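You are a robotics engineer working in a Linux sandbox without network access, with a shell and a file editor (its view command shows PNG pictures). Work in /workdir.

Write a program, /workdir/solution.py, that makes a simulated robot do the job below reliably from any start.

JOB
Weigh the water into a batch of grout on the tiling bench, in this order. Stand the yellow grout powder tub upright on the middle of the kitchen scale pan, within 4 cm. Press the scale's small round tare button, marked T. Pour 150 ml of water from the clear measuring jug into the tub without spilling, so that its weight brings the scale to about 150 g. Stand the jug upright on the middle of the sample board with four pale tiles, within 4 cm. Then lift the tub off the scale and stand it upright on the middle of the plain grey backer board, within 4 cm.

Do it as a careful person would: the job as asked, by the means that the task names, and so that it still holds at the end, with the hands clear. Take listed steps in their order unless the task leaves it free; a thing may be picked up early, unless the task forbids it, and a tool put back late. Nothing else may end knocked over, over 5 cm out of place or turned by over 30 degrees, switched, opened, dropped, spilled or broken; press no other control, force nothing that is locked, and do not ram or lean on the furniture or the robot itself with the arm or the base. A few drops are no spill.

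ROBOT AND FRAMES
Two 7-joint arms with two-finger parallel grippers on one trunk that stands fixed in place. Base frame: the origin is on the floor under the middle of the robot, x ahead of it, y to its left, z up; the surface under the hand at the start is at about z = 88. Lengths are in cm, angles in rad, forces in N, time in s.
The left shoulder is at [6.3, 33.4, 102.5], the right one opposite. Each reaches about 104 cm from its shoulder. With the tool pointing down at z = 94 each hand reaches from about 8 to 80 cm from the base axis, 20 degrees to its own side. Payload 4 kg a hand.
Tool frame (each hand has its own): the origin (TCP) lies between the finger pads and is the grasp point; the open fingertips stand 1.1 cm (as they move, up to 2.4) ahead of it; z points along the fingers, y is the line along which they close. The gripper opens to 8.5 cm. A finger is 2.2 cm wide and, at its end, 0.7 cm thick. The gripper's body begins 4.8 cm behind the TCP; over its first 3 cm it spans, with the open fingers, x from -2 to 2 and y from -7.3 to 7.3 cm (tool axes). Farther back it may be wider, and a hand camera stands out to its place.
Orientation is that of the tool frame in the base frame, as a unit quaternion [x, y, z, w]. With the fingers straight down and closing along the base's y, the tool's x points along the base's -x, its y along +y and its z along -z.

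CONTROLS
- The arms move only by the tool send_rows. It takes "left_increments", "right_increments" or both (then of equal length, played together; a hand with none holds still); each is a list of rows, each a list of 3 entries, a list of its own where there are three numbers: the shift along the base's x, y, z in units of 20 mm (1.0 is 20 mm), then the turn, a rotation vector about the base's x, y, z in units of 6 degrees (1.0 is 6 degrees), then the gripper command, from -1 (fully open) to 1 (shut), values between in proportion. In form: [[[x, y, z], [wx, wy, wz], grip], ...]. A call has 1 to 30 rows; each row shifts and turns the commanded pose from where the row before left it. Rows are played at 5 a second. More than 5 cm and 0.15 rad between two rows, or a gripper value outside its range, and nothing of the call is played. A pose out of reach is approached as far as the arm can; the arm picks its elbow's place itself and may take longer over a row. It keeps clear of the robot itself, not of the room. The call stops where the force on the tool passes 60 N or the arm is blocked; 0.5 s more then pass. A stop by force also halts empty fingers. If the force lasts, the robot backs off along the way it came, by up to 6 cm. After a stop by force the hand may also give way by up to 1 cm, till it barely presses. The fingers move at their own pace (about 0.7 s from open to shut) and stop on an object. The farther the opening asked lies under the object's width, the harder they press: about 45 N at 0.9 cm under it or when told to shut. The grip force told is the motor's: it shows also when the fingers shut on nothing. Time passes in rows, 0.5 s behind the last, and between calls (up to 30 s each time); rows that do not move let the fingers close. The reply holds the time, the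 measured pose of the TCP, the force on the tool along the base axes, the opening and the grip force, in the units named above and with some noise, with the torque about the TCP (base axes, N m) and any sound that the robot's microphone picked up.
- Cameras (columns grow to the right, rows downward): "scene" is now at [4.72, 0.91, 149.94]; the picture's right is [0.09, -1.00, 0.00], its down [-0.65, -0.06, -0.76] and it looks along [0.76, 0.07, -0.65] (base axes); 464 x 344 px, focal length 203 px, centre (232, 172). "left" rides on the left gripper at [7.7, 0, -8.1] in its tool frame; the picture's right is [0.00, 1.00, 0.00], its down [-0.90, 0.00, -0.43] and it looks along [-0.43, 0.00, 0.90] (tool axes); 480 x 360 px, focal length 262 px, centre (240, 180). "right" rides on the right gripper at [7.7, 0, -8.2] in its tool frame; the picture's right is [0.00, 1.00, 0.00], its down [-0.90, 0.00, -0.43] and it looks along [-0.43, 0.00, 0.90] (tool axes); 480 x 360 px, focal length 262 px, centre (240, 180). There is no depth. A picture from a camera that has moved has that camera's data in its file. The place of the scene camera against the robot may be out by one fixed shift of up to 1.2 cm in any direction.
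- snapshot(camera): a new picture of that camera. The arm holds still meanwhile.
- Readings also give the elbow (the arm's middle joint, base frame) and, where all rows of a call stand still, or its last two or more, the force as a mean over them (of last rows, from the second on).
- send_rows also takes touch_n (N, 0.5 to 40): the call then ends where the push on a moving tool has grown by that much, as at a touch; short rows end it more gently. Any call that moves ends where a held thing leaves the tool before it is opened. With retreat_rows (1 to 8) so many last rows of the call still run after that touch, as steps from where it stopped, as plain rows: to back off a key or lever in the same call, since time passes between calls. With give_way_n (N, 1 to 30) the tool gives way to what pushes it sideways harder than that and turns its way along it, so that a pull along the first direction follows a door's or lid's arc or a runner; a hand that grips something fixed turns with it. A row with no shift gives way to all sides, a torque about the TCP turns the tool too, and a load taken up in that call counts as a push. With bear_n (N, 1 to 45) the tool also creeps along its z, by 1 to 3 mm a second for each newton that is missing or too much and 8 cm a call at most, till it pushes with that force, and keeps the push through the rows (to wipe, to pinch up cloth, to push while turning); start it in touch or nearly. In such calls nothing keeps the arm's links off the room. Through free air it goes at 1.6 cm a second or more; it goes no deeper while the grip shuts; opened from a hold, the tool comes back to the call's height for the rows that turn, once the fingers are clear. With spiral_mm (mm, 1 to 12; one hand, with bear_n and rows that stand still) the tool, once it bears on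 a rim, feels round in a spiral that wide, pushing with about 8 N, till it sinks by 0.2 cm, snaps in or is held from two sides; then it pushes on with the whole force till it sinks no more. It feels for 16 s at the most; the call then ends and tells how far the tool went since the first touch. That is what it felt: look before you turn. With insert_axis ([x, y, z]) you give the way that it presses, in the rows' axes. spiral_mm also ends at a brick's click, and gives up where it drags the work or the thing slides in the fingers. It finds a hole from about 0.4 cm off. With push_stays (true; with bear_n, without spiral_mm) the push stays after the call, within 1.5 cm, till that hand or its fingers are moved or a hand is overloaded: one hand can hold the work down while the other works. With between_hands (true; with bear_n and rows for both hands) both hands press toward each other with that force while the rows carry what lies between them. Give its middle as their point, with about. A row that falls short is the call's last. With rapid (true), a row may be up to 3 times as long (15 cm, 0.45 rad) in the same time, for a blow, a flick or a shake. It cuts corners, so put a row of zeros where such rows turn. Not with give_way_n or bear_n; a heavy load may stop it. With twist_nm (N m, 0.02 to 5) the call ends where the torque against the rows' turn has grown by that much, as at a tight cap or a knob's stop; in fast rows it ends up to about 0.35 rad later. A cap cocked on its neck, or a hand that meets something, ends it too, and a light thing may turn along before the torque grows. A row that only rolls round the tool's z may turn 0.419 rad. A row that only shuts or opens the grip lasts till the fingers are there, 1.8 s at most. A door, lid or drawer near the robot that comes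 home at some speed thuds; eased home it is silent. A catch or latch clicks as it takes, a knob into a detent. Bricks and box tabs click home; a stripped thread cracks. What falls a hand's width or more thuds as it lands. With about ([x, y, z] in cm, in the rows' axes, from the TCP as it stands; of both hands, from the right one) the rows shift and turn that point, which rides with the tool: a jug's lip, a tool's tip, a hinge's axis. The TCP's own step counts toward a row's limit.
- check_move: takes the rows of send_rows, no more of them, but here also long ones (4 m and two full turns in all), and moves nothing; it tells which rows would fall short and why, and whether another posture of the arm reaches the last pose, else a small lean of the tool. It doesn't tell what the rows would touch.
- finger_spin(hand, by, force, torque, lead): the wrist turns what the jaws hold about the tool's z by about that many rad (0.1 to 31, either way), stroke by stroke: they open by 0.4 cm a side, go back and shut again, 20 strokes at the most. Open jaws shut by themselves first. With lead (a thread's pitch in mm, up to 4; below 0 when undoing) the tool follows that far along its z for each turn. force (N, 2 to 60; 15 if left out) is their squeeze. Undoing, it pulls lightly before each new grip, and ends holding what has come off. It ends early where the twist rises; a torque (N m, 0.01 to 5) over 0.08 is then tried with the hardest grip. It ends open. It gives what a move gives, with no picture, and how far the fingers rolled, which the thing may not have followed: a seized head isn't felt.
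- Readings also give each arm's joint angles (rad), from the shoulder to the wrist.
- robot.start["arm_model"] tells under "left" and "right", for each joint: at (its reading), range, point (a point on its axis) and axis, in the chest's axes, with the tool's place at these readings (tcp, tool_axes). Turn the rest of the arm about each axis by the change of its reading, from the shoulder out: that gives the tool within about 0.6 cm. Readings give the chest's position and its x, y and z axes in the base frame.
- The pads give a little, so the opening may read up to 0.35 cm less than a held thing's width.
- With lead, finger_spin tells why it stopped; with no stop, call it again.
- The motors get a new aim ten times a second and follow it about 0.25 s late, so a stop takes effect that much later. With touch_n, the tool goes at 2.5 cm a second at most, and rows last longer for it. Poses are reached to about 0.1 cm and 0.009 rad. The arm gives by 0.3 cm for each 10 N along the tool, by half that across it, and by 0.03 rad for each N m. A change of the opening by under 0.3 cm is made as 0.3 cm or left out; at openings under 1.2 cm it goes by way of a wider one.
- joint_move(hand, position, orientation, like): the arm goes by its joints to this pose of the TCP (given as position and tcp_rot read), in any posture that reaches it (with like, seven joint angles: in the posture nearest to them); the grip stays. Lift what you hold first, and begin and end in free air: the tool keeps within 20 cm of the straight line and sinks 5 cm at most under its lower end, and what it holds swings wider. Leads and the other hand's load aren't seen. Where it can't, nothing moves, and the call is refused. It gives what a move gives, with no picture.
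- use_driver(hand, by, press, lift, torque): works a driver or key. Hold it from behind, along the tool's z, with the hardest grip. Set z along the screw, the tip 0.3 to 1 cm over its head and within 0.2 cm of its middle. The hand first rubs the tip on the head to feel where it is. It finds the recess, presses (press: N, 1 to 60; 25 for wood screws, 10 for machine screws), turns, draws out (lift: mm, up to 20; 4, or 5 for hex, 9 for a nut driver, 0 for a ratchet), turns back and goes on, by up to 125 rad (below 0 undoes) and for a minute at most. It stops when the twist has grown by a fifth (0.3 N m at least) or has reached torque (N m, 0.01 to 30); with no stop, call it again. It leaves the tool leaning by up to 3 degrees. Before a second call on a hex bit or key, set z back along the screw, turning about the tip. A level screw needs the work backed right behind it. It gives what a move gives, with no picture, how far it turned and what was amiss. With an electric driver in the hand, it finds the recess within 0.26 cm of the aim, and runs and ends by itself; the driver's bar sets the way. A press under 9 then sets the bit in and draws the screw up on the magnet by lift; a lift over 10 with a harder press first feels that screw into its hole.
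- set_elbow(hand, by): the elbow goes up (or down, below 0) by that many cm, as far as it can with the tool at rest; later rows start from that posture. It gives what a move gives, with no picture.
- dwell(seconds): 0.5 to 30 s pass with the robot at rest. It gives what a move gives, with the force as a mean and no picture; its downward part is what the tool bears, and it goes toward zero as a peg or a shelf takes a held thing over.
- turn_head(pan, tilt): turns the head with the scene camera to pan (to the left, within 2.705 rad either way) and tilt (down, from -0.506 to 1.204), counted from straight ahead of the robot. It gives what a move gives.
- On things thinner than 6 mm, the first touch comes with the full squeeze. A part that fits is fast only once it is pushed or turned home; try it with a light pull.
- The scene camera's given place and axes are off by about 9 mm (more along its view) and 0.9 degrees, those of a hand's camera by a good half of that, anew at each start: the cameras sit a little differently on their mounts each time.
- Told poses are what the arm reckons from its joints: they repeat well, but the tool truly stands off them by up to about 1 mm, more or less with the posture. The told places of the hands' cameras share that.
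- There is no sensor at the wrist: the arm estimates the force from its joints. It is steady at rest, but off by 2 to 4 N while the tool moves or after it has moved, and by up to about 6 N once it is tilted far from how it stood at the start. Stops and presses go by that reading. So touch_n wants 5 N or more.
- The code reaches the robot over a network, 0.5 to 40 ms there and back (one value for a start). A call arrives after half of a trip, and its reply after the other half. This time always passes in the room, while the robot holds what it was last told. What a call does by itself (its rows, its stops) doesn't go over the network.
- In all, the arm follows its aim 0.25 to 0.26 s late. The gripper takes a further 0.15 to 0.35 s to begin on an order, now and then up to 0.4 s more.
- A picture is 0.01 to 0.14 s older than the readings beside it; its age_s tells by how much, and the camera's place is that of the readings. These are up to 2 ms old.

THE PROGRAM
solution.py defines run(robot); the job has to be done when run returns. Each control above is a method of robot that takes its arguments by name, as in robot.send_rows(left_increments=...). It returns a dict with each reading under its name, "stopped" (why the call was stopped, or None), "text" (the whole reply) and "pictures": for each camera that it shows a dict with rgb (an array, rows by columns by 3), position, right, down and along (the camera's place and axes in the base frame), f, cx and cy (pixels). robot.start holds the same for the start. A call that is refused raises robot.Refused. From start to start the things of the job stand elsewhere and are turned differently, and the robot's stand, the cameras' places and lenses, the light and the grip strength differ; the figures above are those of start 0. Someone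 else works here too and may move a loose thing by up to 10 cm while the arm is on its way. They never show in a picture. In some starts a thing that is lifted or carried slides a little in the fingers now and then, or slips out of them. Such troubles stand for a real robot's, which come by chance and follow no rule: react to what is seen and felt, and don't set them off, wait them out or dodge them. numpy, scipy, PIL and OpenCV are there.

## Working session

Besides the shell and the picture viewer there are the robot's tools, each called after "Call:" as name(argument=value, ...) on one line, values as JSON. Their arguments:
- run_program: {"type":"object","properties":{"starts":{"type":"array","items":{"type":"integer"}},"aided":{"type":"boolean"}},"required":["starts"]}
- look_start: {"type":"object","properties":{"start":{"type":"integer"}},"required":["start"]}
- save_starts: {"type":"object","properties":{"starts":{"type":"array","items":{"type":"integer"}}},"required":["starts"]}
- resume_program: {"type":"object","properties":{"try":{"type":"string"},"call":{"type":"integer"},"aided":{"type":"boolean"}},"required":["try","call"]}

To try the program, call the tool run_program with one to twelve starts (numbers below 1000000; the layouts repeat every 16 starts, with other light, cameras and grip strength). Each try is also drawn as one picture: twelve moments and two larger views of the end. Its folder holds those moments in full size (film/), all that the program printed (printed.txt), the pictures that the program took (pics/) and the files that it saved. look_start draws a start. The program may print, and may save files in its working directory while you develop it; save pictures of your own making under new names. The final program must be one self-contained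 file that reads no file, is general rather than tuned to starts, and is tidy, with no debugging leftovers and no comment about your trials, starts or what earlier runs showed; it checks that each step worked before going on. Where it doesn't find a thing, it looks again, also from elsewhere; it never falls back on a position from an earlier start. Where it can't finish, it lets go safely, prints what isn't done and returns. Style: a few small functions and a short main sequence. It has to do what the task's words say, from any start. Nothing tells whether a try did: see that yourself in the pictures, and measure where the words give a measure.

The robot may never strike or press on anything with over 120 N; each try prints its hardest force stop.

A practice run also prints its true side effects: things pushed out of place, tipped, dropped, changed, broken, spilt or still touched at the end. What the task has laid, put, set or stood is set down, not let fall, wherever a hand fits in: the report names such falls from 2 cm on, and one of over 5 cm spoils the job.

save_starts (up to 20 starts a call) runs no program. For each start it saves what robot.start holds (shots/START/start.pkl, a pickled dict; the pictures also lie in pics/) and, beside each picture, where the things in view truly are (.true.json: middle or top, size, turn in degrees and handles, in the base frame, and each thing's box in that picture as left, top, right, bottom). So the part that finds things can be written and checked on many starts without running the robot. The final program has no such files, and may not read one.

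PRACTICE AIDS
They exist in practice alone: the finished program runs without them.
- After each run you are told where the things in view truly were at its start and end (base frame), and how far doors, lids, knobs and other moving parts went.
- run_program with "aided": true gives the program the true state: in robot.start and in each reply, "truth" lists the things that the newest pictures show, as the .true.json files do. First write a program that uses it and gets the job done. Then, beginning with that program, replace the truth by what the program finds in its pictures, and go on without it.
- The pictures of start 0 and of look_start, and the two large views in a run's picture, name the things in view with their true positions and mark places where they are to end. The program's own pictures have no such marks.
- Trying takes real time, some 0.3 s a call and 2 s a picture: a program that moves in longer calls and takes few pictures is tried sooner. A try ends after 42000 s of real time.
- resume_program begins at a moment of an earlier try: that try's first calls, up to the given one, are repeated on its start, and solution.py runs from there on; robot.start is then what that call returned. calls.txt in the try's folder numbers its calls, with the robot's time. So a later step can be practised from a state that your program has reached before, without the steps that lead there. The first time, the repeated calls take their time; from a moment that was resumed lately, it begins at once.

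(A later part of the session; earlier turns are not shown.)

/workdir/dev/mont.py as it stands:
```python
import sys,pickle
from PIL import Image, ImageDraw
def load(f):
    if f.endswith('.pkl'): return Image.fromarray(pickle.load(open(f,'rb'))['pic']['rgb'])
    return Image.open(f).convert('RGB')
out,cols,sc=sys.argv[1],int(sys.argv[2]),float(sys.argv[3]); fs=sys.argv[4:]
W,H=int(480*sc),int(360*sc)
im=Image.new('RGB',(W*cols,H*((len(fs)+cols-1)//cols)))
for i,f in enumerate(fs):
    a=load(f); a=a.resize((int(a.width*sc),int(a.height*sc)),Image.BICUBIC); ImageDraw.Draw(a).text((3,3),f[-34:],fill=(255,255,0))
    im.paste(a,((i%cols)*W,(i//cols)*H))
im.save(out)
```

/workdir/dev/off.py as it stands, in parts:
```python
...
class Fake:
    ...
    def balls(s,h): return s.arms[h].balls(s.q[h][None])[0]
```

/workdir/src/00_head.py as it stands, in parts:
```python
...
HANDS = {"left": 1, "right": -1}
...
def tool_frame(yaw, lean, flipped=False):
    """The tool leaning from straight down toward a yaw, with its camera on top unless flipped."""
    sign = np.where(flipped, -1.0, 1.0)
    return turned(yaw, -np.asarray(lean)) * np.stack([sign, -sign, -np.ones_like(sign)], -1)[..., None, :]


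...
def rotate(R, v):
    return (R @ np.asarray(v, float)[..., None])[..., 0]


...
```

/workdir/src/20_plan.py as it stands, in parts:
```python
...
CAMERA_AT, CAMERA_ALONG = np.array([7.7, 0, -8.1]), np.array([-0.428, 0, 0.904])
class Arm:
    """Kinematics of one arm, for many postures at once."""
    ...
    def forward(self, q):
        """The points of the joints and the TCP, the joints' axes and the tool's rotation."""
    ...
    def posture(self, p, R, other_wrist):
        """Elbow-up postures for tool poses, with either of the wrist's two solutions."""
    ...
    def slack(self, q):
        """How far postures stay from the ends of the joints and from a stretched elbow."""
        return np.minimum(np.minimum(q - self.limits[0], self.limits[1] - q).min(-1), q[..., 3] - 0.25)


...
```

View /workdir/dev/m.png

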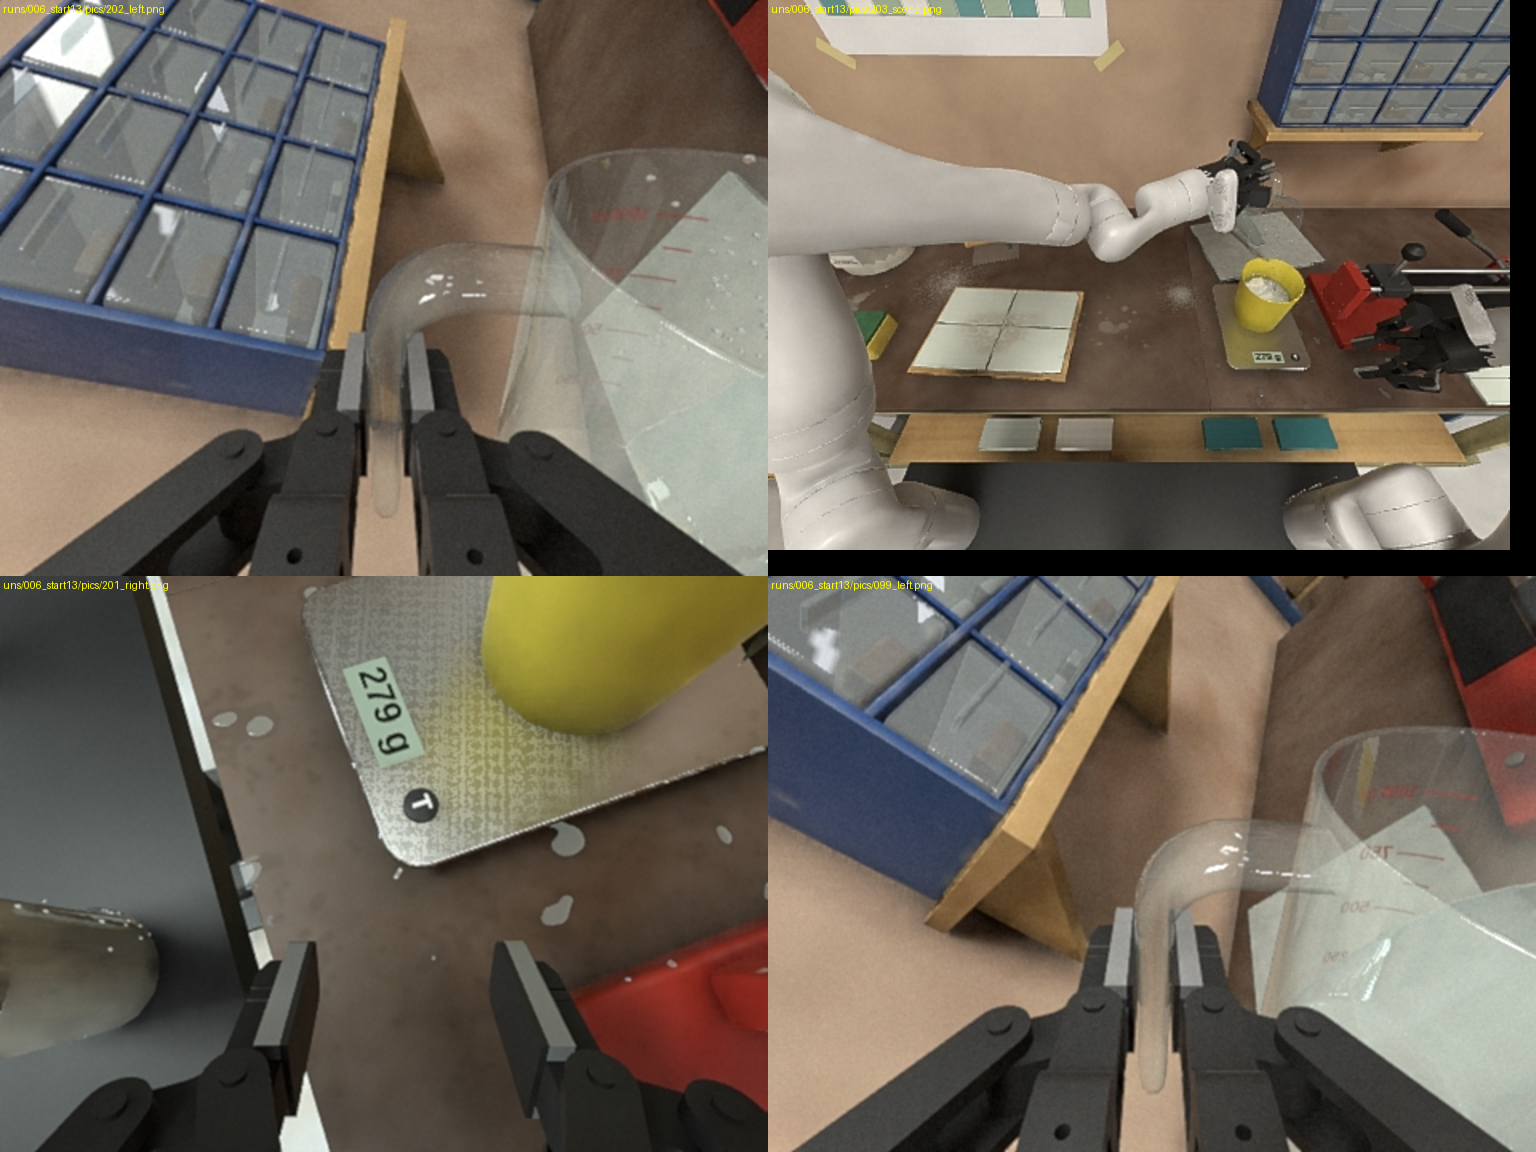

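```bash
cd /workdir && cat runs/006_start13/printed.txt | cut -c1-200; python - <<'E'
import pickle,cv2,numpy as np
log,seen=pickle.load(open('runs/006_start13/log.pkl','rb'))
print(seen)
for i in range(0,48,3): print(log[i][:4])
ims=[]
for i in (0,8,11,14,17,20,23,26,29,32,38,44):
    im=log[i][4]['rgb'].copy(); cv2.putText(im,f'{log[i][1]}',(5,20),0,0.7,(255,0,0),2); ims.append(cv2.resize(im,None,fx=0.8,fy=0.8))
m=np.vstack([np.hstack(ims[r*4:r*4+4]) for r in range(3)])
sc=cv2.imread('runs/006_start13/pics/203_scene.png')[70:240,240:400]
sc=cv2.resize(sc,None,fx=4,fy=4,interpolation=cv2.INTER_CUBIC)
out=np.zeros((m.shape[0]+sc.shape[0],m.shape[1],3),np.uint8); out[:m.shape[0]]=m[...,::-1]; out[m.shape[0]:,:sc.shape[1]]=sc
cv2.imwrite('dev/m.png',out)
E
```

```text
lift t30 l  Fz -3.7 op 0.84 23.1 ([69.8, 1.7, 97.8], 78.0, 6)
over t35 l  Fz -4.8 op 0.84 23.0 ([43.0, -27.8, 97.2], 30.0, 5)
put t37 l stopped in row 5 (left hand): the force on the tool changed by as much as was asked; the commanded pose now lies on the row's line, as far along as the tool got Fz -3.8 op 0.8 23.1 
left t42 l  Fz 0.4 op 3.15 0.1 ([42.9, -27.9, 95.8], 35.0, 0)
press t65 r stopped in row 8 (right hand): the force on the tool changed by as much as was asked; the commanded pose now lies on the row's line, as far along as the tool got Fz 3.1 op 0.0 13.1 
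[-0.  -0.  -1.7]
turned 4 t100 r  Fz 0.9 op 2.2 23.1 ([44.8, 2.2, 95.3], 3.0, 0)
lift t135 l  Fz -6.7 op 1.01 22.8 ([44.9, 2.2, 99.0], 3.0, 3)
ready t139 l  Fz -5.7 op 1.01 22.8 ([59.4, -21.5, 99.2], 22.0, 4)
50 t143 l  Fz -6.9 op 0.97 22.8 ([55.5, -23.2, 107.4], 24.0, 52)
back t211 l  Fz -4.9 op 0.97 22.3 ([59.4, -21.6, 99.2], 23.0, 3)
over t217 l  Fz -3.6 op 0.97 22.5 ([40.6, 29.1, 99.3], 41.0, 2)
put t219 l  Fz 3.9 op 1.01 23.0 
left t224 l  Fz -2.4 op 2.79 0.1 ([40.7, 29.1, 97.2], 41.0, 0)
lift t260 l  Fz -9.1 op 0.76 22.6 ([42.0, -27.7, 97.3], 37.0, 8)
over t264 l  Fz -8.0 op 0.8 22.9 ([66.7, -34.5, 96.1], 70.0, 8)
put t266 l stopped in row 5 (left hand): the force on the tool changed by as much as was asked; the commanded pose now lies on the row's line, as far along as the tool got Fz -3.5 op 0.72 22.7 
left t271 l  Fz 0.1 op 3.19 0.0 ([66.9, -34.2, 95.2], 68.0, 0)
{'tub_foot': 89.8, 'jug_foot': 88.0, 'tub': array([ 42.9, -27.9,   0. ]), 'jug': array([  43.45185013,    2.12934646, -177.        ]), 'scale': array([ 42.4, -27.8,   0. ]), 'tiles': array([39.5, 28.4,  0. ]), 'backer': array([ 67.3, -34. ,   0. ]), 'cutter': array([ 44.6, -43. ,   0. ]), 'shelf': array([ 67. , -27.5,   0. ])}
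(143.7, np.float64(51.5), np.float64(51.73864217886531), 54)
(147.7, np.float64(53.0), np.float64(53.093071481411926), 56)
(151.6, np.float64(54.5), np.float64(54.736869942030395), 57)
(155.6, np.float64(56.0), np.float64(56.0002185888226), 58)
(159.7, np.float64(57.5), np.float64(57.59937029130891), 60)
(163.6, np.float64(59.0), np.float64(58.78290296661487), 61)
(167.6, np.float64(60.5), np.float64(60.319700996140256), 63)
(171.5, np.float64(62.0), np.float64(62.25124955227527), 65)
(175.4, np.float64(63.5), np.float64(63.72384151963335), 66)
(179.4, np.float64(65.0), np.float64(64.85136679243519), 67)
(183.3, np.float64(66.5), np.float64(66.65945636536497), 69)
(187.2, np.float64(68.0), np.float64(67.91731223579245), 70)
(191.2, np.float64(69.5), np.float64(69.6367123817252), 72)
(195.1, np.float64(71.0), np.float64(70.72831374525694), 73)
(199.1, np.float64(72.5), np.float64(72.21449518955244), 74)
(203.0, np.float64(74.0), np.float64(74.01238025822143), 76)
```

View /workdir/dev/m.png

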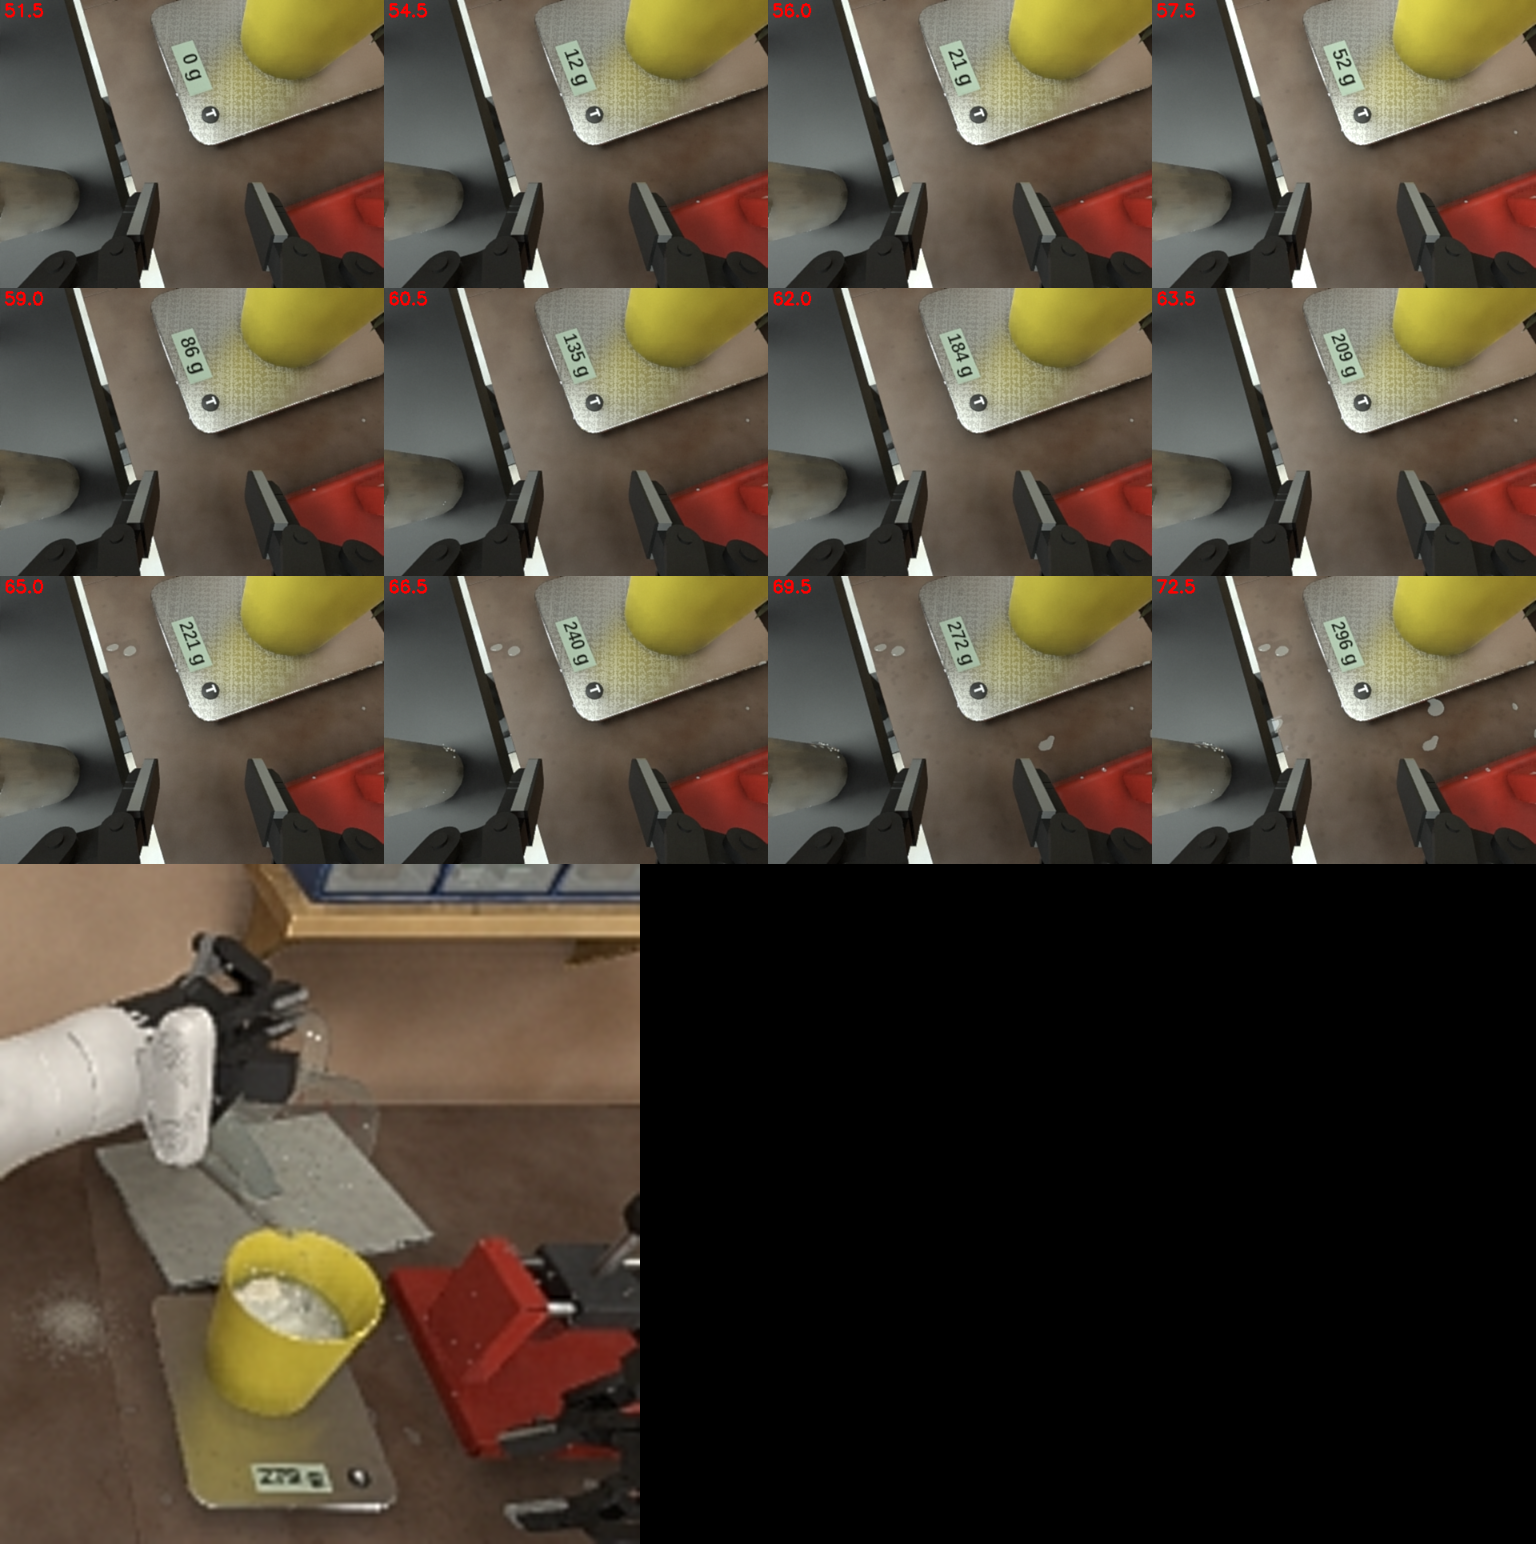

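```bash
cd /workdir && ls -la --time-style=full-iso runs/006_start13 runs/005_start3 runs/004_start9 | cut -c30-120; ls -la --time-style=full-iso runs/006_start13/pics/*.png | awk '{print $7,$9}' | sed 's#runs/006_start13/pics/##' | cut -c1-8,19- | tr '\n' ';'; head -5 runs/006_start13/calls.txt | cut -c1-200
```

```text
096 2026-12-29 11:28:29.726423986 +0000 .
096 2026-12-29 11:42:39.622455049 +0000 ..
851 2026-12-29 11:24:34.824546256 +0000 at50.pkl
851 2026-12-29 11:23:08.603677125 +0000 at60.pkl
851 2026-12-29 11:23:51.178413805 +0000 at75.pkl
973 1970-01-01 00:00:00.000000000 +0000 calls.txt
096 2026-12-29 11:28:29.678423984 +0000 film
087 1970-01-01 00:00:00.000000000 +0000 film.png
851 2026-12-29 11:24:42.652746890 +0000 hold50.pkl
851 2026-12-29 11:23:16.090440779 +0000 hold60.pkl
851 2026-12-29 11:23:58.950833824 +0000 hold75.pkl
096 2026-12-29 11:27:59.414422878 +0000 pics
851 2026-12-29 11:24:31.227491171 +0000 pre50.pkl
851 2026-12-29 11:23:05.121688243 +0000 pre60.pkl
851 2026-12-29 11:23:47.528958355 +0000 pre75.pkl
477 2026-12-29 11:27:59.430422878 +0000 printed.txt
299 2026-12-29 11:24:42.247613194 +0000 sc50.pkl
299 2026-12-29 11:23:15.697661983 +0000 sc60.pkl
299 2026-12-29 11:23:58.467495343 +0000 sc75.pkl
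410 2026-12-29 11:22:53.266860370 +0000 solution.py
394 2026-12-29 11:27:27.150421699 +0000 tub35.pkl
715 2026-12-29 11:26:38.214900632 +0000 tub45.pkl
788 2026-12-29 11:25:42.649621274 +0000 tub55.pkl



096 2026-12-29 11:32:47.830433419 +0000 .
096 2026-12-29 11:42:39.622455049 +0000 ..
384 1970-01-01 00:00:00.000000000 +0000 calls.txt
096 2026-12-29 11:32:47.814433419 +0000 film
449 1970-01-01 00:00:00.000000000 +0000 film.png
402 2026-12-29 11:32:10.224135512 +0000 left_open.pkl
402 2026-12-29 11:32:07.761367199 +0000 left_shut.pkl
096 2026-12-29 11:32:39.890996674 +0000 pics
323 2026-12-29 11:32:40.010433133 +0000 printed.txt
261 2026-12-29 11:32:25.429307446 +0000 right_open.pkl
261 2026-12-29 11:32:22.962432510 +0000 right_shut.pkl
852 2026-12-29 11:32:27.018400071 +0000 s0.pkl
848 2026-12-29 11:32:29.130704815 +0000 s1.pkl
058 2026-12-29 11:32:32.028415623 +0000 s2.pkl
847 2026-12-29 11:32:35.476205117 +0000 s3.pkl
058 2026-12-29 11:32:39.900627433 +0000 s4.pkl
320 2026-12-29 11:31:50.892127845 +0000 solution.py



4096 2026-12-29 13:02:49.426630843 +0000 .
4096 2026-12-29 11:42:39.622455049 +0000 ..
4414 1970-01-01 00:00:00.000000000 +0000 calls.txt
4096 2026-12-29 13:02:49.406630843 +0000 film
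3466 1970-01-01 00:00:00.000000000 +0000 film.png
3629 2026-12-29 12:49:31.382601675 +0000 log.pkl
2288 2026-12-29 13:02:04.579546834 +0000 pics
1459 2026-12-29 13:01:43.678628440 +0000 printed.txt
8162 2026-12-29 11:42:39.626455049 +0000 solution.py
00:00:00 000_left.png;00:00:00 000_right.png;00:00:00 000_scene.png;00:00:00 006_scene.png;00:00:00 008_scene.png;00:00:00 013_left.png;00:00:00 015_left.png;00:00:00 020_left.png;00:00:00 022_left.png;00:00:00 023_scene.png;00:00:00 028_left.png;00:00:00 029_left.png;00:00:00 034_scene.png;00:00:00 038_right.png;00:00:00 040_right.png;00:00:00 042_right.png;00:00:00 046_right.png;00:00:00 050_right.png;00:00:00 060_right.png;00:00:00 062_right.png;00:00:00 068_right.png;00:00:00 071_right.png;00:00:00 080_right.png;00:00:00 084_left.png;00:00:00 087_left.png;00:00:00 089_left.png;00:00:00 093_left.png;00:00:00 095_left.png;00:00:00 096_right.png;00:00:00 099_left.png;00:00:00 101_right.png;00:00:00 103_right.png;00:00:00 105_right.png;00:00:00 107_right.png;00:00:00 109_right.png;00:00:00 112_right.png;00:00:00 114_right.png;00:00:00 116_right.png;00:00:00 118_right.png;00:00:00 120_right.png;00:00:00 122_right.png;00:00:00 124_right.png;00:00:00 127_right.png;00:00:00 129_right.png;00:00:00 131_right.png;00:00:00 133_right.png;00:00:00 135_right.png;00:00:00 137_right.png;00:00:00 139_right.png;00:00:00 142_right.png;00:00:00 144_right.png;00:00:00 146_right.png;00:00:00 148_right.png;00:00:00 150_right.png;00:00:00 152_right.png;00:00:00 154_right.png;00:00:00 157_right.png;00:00:00 159_right.png;00:00:00 161_right.png;00:00:00 163_right.png;00:00:00 165_right.png;00:00:00 167_right.png;00:00:00 169_right.png;00:00:00 171_right.png;00:00:00 174_right.png;00:00:00 176_right.png;00:00:00 178_right.png;00:00:00 180_right.png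;00:00:00 182_right.png;00:00:00 184_right.png;00:00:00 186_right.png;00:00:00 188_right.png;00:00:00 191_right.png;00:00:00 193_right.png;00:00:00 195_right.png;00:00:00 197_right.png;00:00:00 199_right.png;00:00:00 201_right.png;00:00:00 202_left.png;00:00:00 203_scene.png;00:00:00 205_left.png;00:00:00 206_right.png;00:00:00 208_left.png;00:00:00 213_left.png;00:00:00 221_scene.png;00:00:00 225_left.png;00:00:00 227_left.png;00:00:00 232_left.png;00:00:00 234_left.png;00:00:00 235_scene.png;00:00:00 239_left.png;00:00:00 240_left.png;00:00:00 245_scene.png;1 8.9 s joint_move
2 15.9 s joint_move
3 17.2 s turn_head
4 17.2 s snapshot
5 18.4 s turn_head
```

```bash
cd /workdir
cat > dev/p4.py <<'E'
exec(open('dev/off.py').read())
st=pickle.load(open('shots/0/start.pkl','rb'))
for h in HANDS:
    a=Arm(st,h); s=HANDS[h]
    if s>0: print(a.limits)
    for pos in ([36,56,126],[30,56,126],[40,60,124]):
      for yaw,lean,fl in ((25,25,False),(-65,28,True),(-55,25,True),(-45,20,True),(-55,65,False)):
        for ow in (False,True):
            p=np.array([[pos[0],pos[1]*s,pos[2]]],float); R=tool_frame(np.array([yaw*s*1.]),np.array([lean*1.]),np.array([fl]))
            q,sh=a.posture(p,R,np.array([ow]))
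            if a.slack(q)[0]>0.2: print(h,pos,yaw,lean,fl,ow,q[0],round(sh[0],3),round(a.slack(q)[0],2),a.forward(q)[0][0,[3,5]].round().tolist())
E
python dev/p4.py; ls runs/006_start13/pics | head -12; cat runs/006_start13/pics/013_left.json
```

```text
[[-3.05 -2.2  -3.05  0.03 -3.05 -2.04 -3.05]
 [ 3.05  2.2   3.05  2.53  3.05  2.04  3.05]]
left [36, 56, 126] 25 25 False False [-0.84 -0.11 -0.06  1.37 -0.15  1.47  0.33] 0.0 0.57 [[2.0, 30.0, 144.0], [24.0, 50.0, 154.0]]
left [30, 56, 126] 25 25 False False [-1.05 -0.2  -0.05  1.44 -0.24  1.53  0.52] 0.0 0.51 [[1.0, 26.0, 144.0], [18.0, 50.0, 154.0]]
left [40, 60, 124] 25 25 False False [-0.85  0.01 -0.07  1.32 -0.14  1.4   0.33] 0.0 0.64 [[6.0, 34.0, 145.0], [28.0, 54.0, 152.0]]
right [36, 56, 126] 25 25 False False [-0.85 -0.11 -0.06  1.37 -0.15  1.47  0.33] 0.0 0.57 [[2.0, -30.0, 144.0], [24.0, -50.0, 154.0]]
right [30, 56, 126] 25 25 False False [-1.05 -0.2  -0.06  1.44 -0.24  1.53  0.52] 0.0 0.51 [[1.0, -26.0, 144.0], [18.0, -50.0, 154.0]]
right [40, 60, 124] 25 25 False False [-0.85  0.01 -0.08  1.32 -0.14  1.4   0.33] 0.0 0.64 [[6.0, -34.0, 145.0], [28.0, -54.0, 152.0]]
000_left.json
000_left.png
000_right.json
000_right.png
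000_scene.json
000_scene.png
006_scene.json
006_scene.png
008_scene.json
008_scene.png
013_left.json
013_left.png
{"position": [69.19, 13.5, 122.44], "right": [-0.8789, -0.477, -0.0025], "down": [-0.4325, 0.7991, -0.4176], "along": [0.2011, -0.366, -0.9086], "f": 262.2, "cx": 240.0, "cy": 180.0, "age_s": 0.027}
```

```bash
cd /workdir && P=runs/006_start13/pics; python dev/mont.py dev/m.png 4 1 $P/008_scene.png $P/013_left.png $P/015_left.png $P/020_left.png $P/022_left.png $P/023_scene.png $P/029_left.png $P/038_right.png $P/060_right.png $P/062_right.png $P/071_right.png $P/084_left.png $P/087_left.png $P/089_left.png $P/095_left.png $P/208_left.png
```

```text
(no output)
```

View /workdir/dev/m.png

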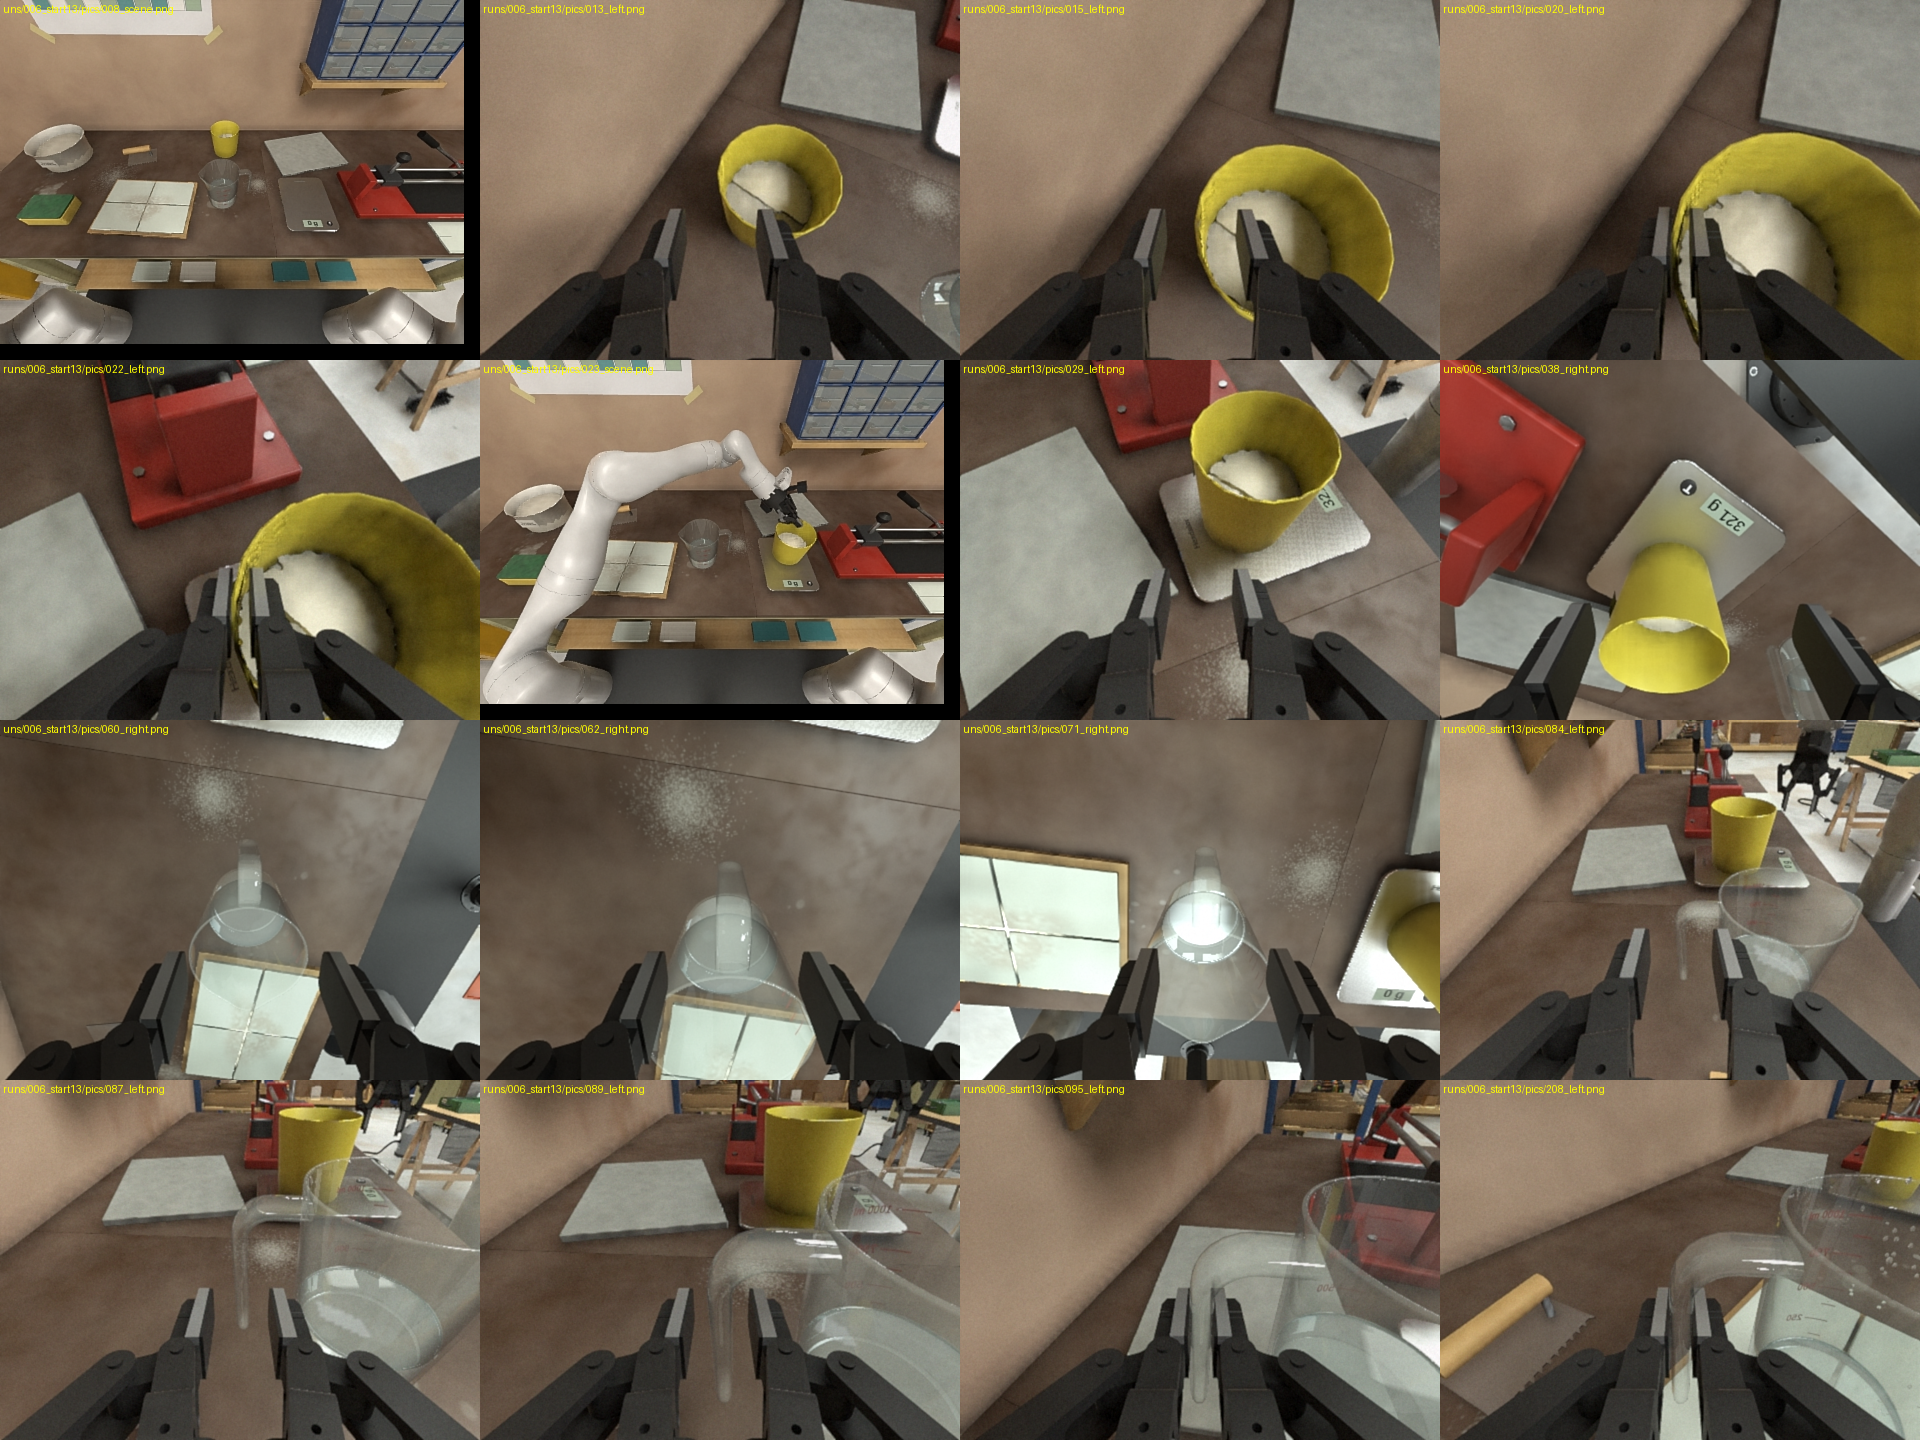

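```bash
cd /workdir && cat > dev/p4.py <<'E'
exec(open('dev/off.py').read())
st=pickle.load(open('shots/0/start.pkl','rb'))
a=Arm(st,'left'); rng=np.random.default_rng(0); n=6000
cam=np.stack([rng.uniform(25,60,n),rng.uniform(48,68,n),rng.uniform(128,145,n)],1)
aim=np.array([57,0,88])+rng.normal(0,6,(n,3))*[1,1,0]
al=aim-cam; al/=np.linalg.norm(al,axis=1,keepdims=True)
roll=rng.uniform(-np.pi,np.pi,n)
r0=np.cross(al,[0,0,1]); r0/=np.linalg.norm(r0,axis=1,keepdims=True); d0=np.cross(al,r0)
right=r0*np.cos(roll)[:,None]+d0*np.sin(roll)[:,None]; down=np.cross(al,right)
C=np.stack([right,down,al],2); T=np.array([[0,1,0],[-.904,0,-.428],[-.428,0,.904]])
R=C@T; p=cam-rotate(R,CAMERA_AT)
for ow in (False,True):
    q,sh=a.posture(p,R,np.full(n,ow)); sl=np.where(sh<0.01,a.slack(q),-1)
    B=a.balls(q); 
    head=np.array([4.7,0,150]); 
    # angle clearance to the line from head to tiles' far-left corner
    tgt=np.array([[35,58,90],[65,58,90],[50,58,90]]); gap=np.full(n,99.)
    for t in tgt:
        u=(t-head)/np.linalg.norm(t-head); d=B[:,3:,:3]-head; gap=np.minimum(gap,(np.linalg.norm(d-(d@u)[...,None]*u,axis=2)-B[:,3:,3]).min(1))
    for i in np.argsort(-np.minimum(sl,0.5)-0.02*gap)[:8]: print(ow,cam[i].round(),np.degrees(roll[i]).round(),p[i].round(),q[i],round(sl[i],2),round(gap[i]),R[i,:,2],R[i,:,0])
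E
python dev/p4.py
```

```text
False [ 52.  63. 131.] -94.0 [ 52.  53. 125.] [-1.11  0.35 -0.21  1.26 -0.94  1.59  0.28] 0.45 20 [ 0.65 -0.55 -0.53] [0.72 0.66 0.19]
False [ 59.  57. 128.] -89.0 [ 58.  47. 122.] [-0.92  0.43 -0.21  1.25 -0.95  1.51  0.37] 0.53 17 [ 0.57 -0.64 -0.52] [0.81 0.53 0.25]
False [ 53.  59. 130.] -102.0 [ 52.  50. 124.] [-0.98  0.3  -0.18  1.25 -0.81  1.56  0.13] 0.48 17 [ 0.57 -0.51 -0.65] [0.74 0.66 0.13]
False [ 56.  50. 130.] -101.0 [ 54.  41. 124.] [-0.82  0.26 -0.19  1.32 -0.85  1.51  0.13] 0.53 15 [ 0.51 -0.59 -0.62] [0.81 0.56 0.13]
False [ 54.  53. 131.] -92.0 [ 52.  45. 124.] [-0.97  0.25 -0.23  1.35 -0.86  1.54  0.36] 0.5 15 [ 0.55 -0.58 -0.61] [0.82 0.5  0.27]
False [ 53.  56. 129.] -101.0 [ 52.  46. 123.] [-0.98  0.25 -0.2   1.38 -0.87  1.52  0.19] 0.52 14 [ 0.57 -0.55 -0.61] [0.76 0.64 0.13]
False [ 51.  53. 134.] -121.0 [ 51.  44. 128.] [-0.69  0.15 -0.05  1.18 -0.64  1.57 -0.47] 0.47 16 [ 0.52 -0.37 -0.77] [ 0.53  0.85 -0.05]
False [ 53.  51. 132.] -93.0 [ 51.  43. 124.] [-0.93  0.19 -0.22  1.36 -0.81  1.54  0.31] 0.5 14 [ 0.53 -0.53 -0.66] [0.83 0.49 0.27]
True [ 56.  53. 129.] -130.0 [ 55.  42. 124.] [-0.6   0.28 -0.03  1.13  2.49 -1.57  2.58] 0.47 15 [ 0.44 -0.45 -0.78] [ 0.52  0.83 -0.19]
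True [ 53.  52. 134.] -65.0 [ 51.  46. 125.] [-1.04  0.27 -0.28  1.31  2.26 -1.59 -2.35] 0.45 16 [ 0.55 -0.6  -0.58] [0.8  0.19 0.57]
True [ 51.  63. 132.] -83.0 [ 50.  54. 126.] [-1.17  0.38 -0.24  1.23  2.17 -1.69 -2.64] 0.36 20 [ 0.62 -0.61 -0.48] [0.78 0.53 0.34]
True [ 56.  56. 139.] -69.0 [ 55.  49. 131.] [-0.98  0.4  -0.23  0.97  2.24 -1.71 -2.62] 0.33 20 [ 0.57 -0.6  -0.56] [0.8  0.27 0.53]
True [ 50.  49. 137.] -42.0 [ 50.  43. 127.] [-1.12  0.25 -0.32  1.42  2.1  -1.63 -1.99] 0.41 16 [ 0.58 -0.69 -0.43] [0.63 0.05 0.77]
True [ 47.  57. 134.] -63.0 [ 46.  50. 125.] [-1.29  0.23 -0.31  1.45  2.16 -1.64 -2.24] 0.4 17 [ 0.65 -0.58 -0.48] [0.73 0.33 0.59]
True [ 47.  64. 136.] -60.0 [ 47.  55. 129.] [-1.31  0.41 -0.29  1.25  2.04 -1.77 -2.28] 0.27 23 [ 0.67 -0.66 -0.33] [0.68 0.39 0.61]
True [ 55.  53. 138.] -69.0 [ 53.  46. 129.] [-0.98  0.36 -0.25  1.1   2.21 -1.71 -2.52] 0.33 20 [ 0.52 -0.68 -0.53] [0.82 0.22 0.53]
```

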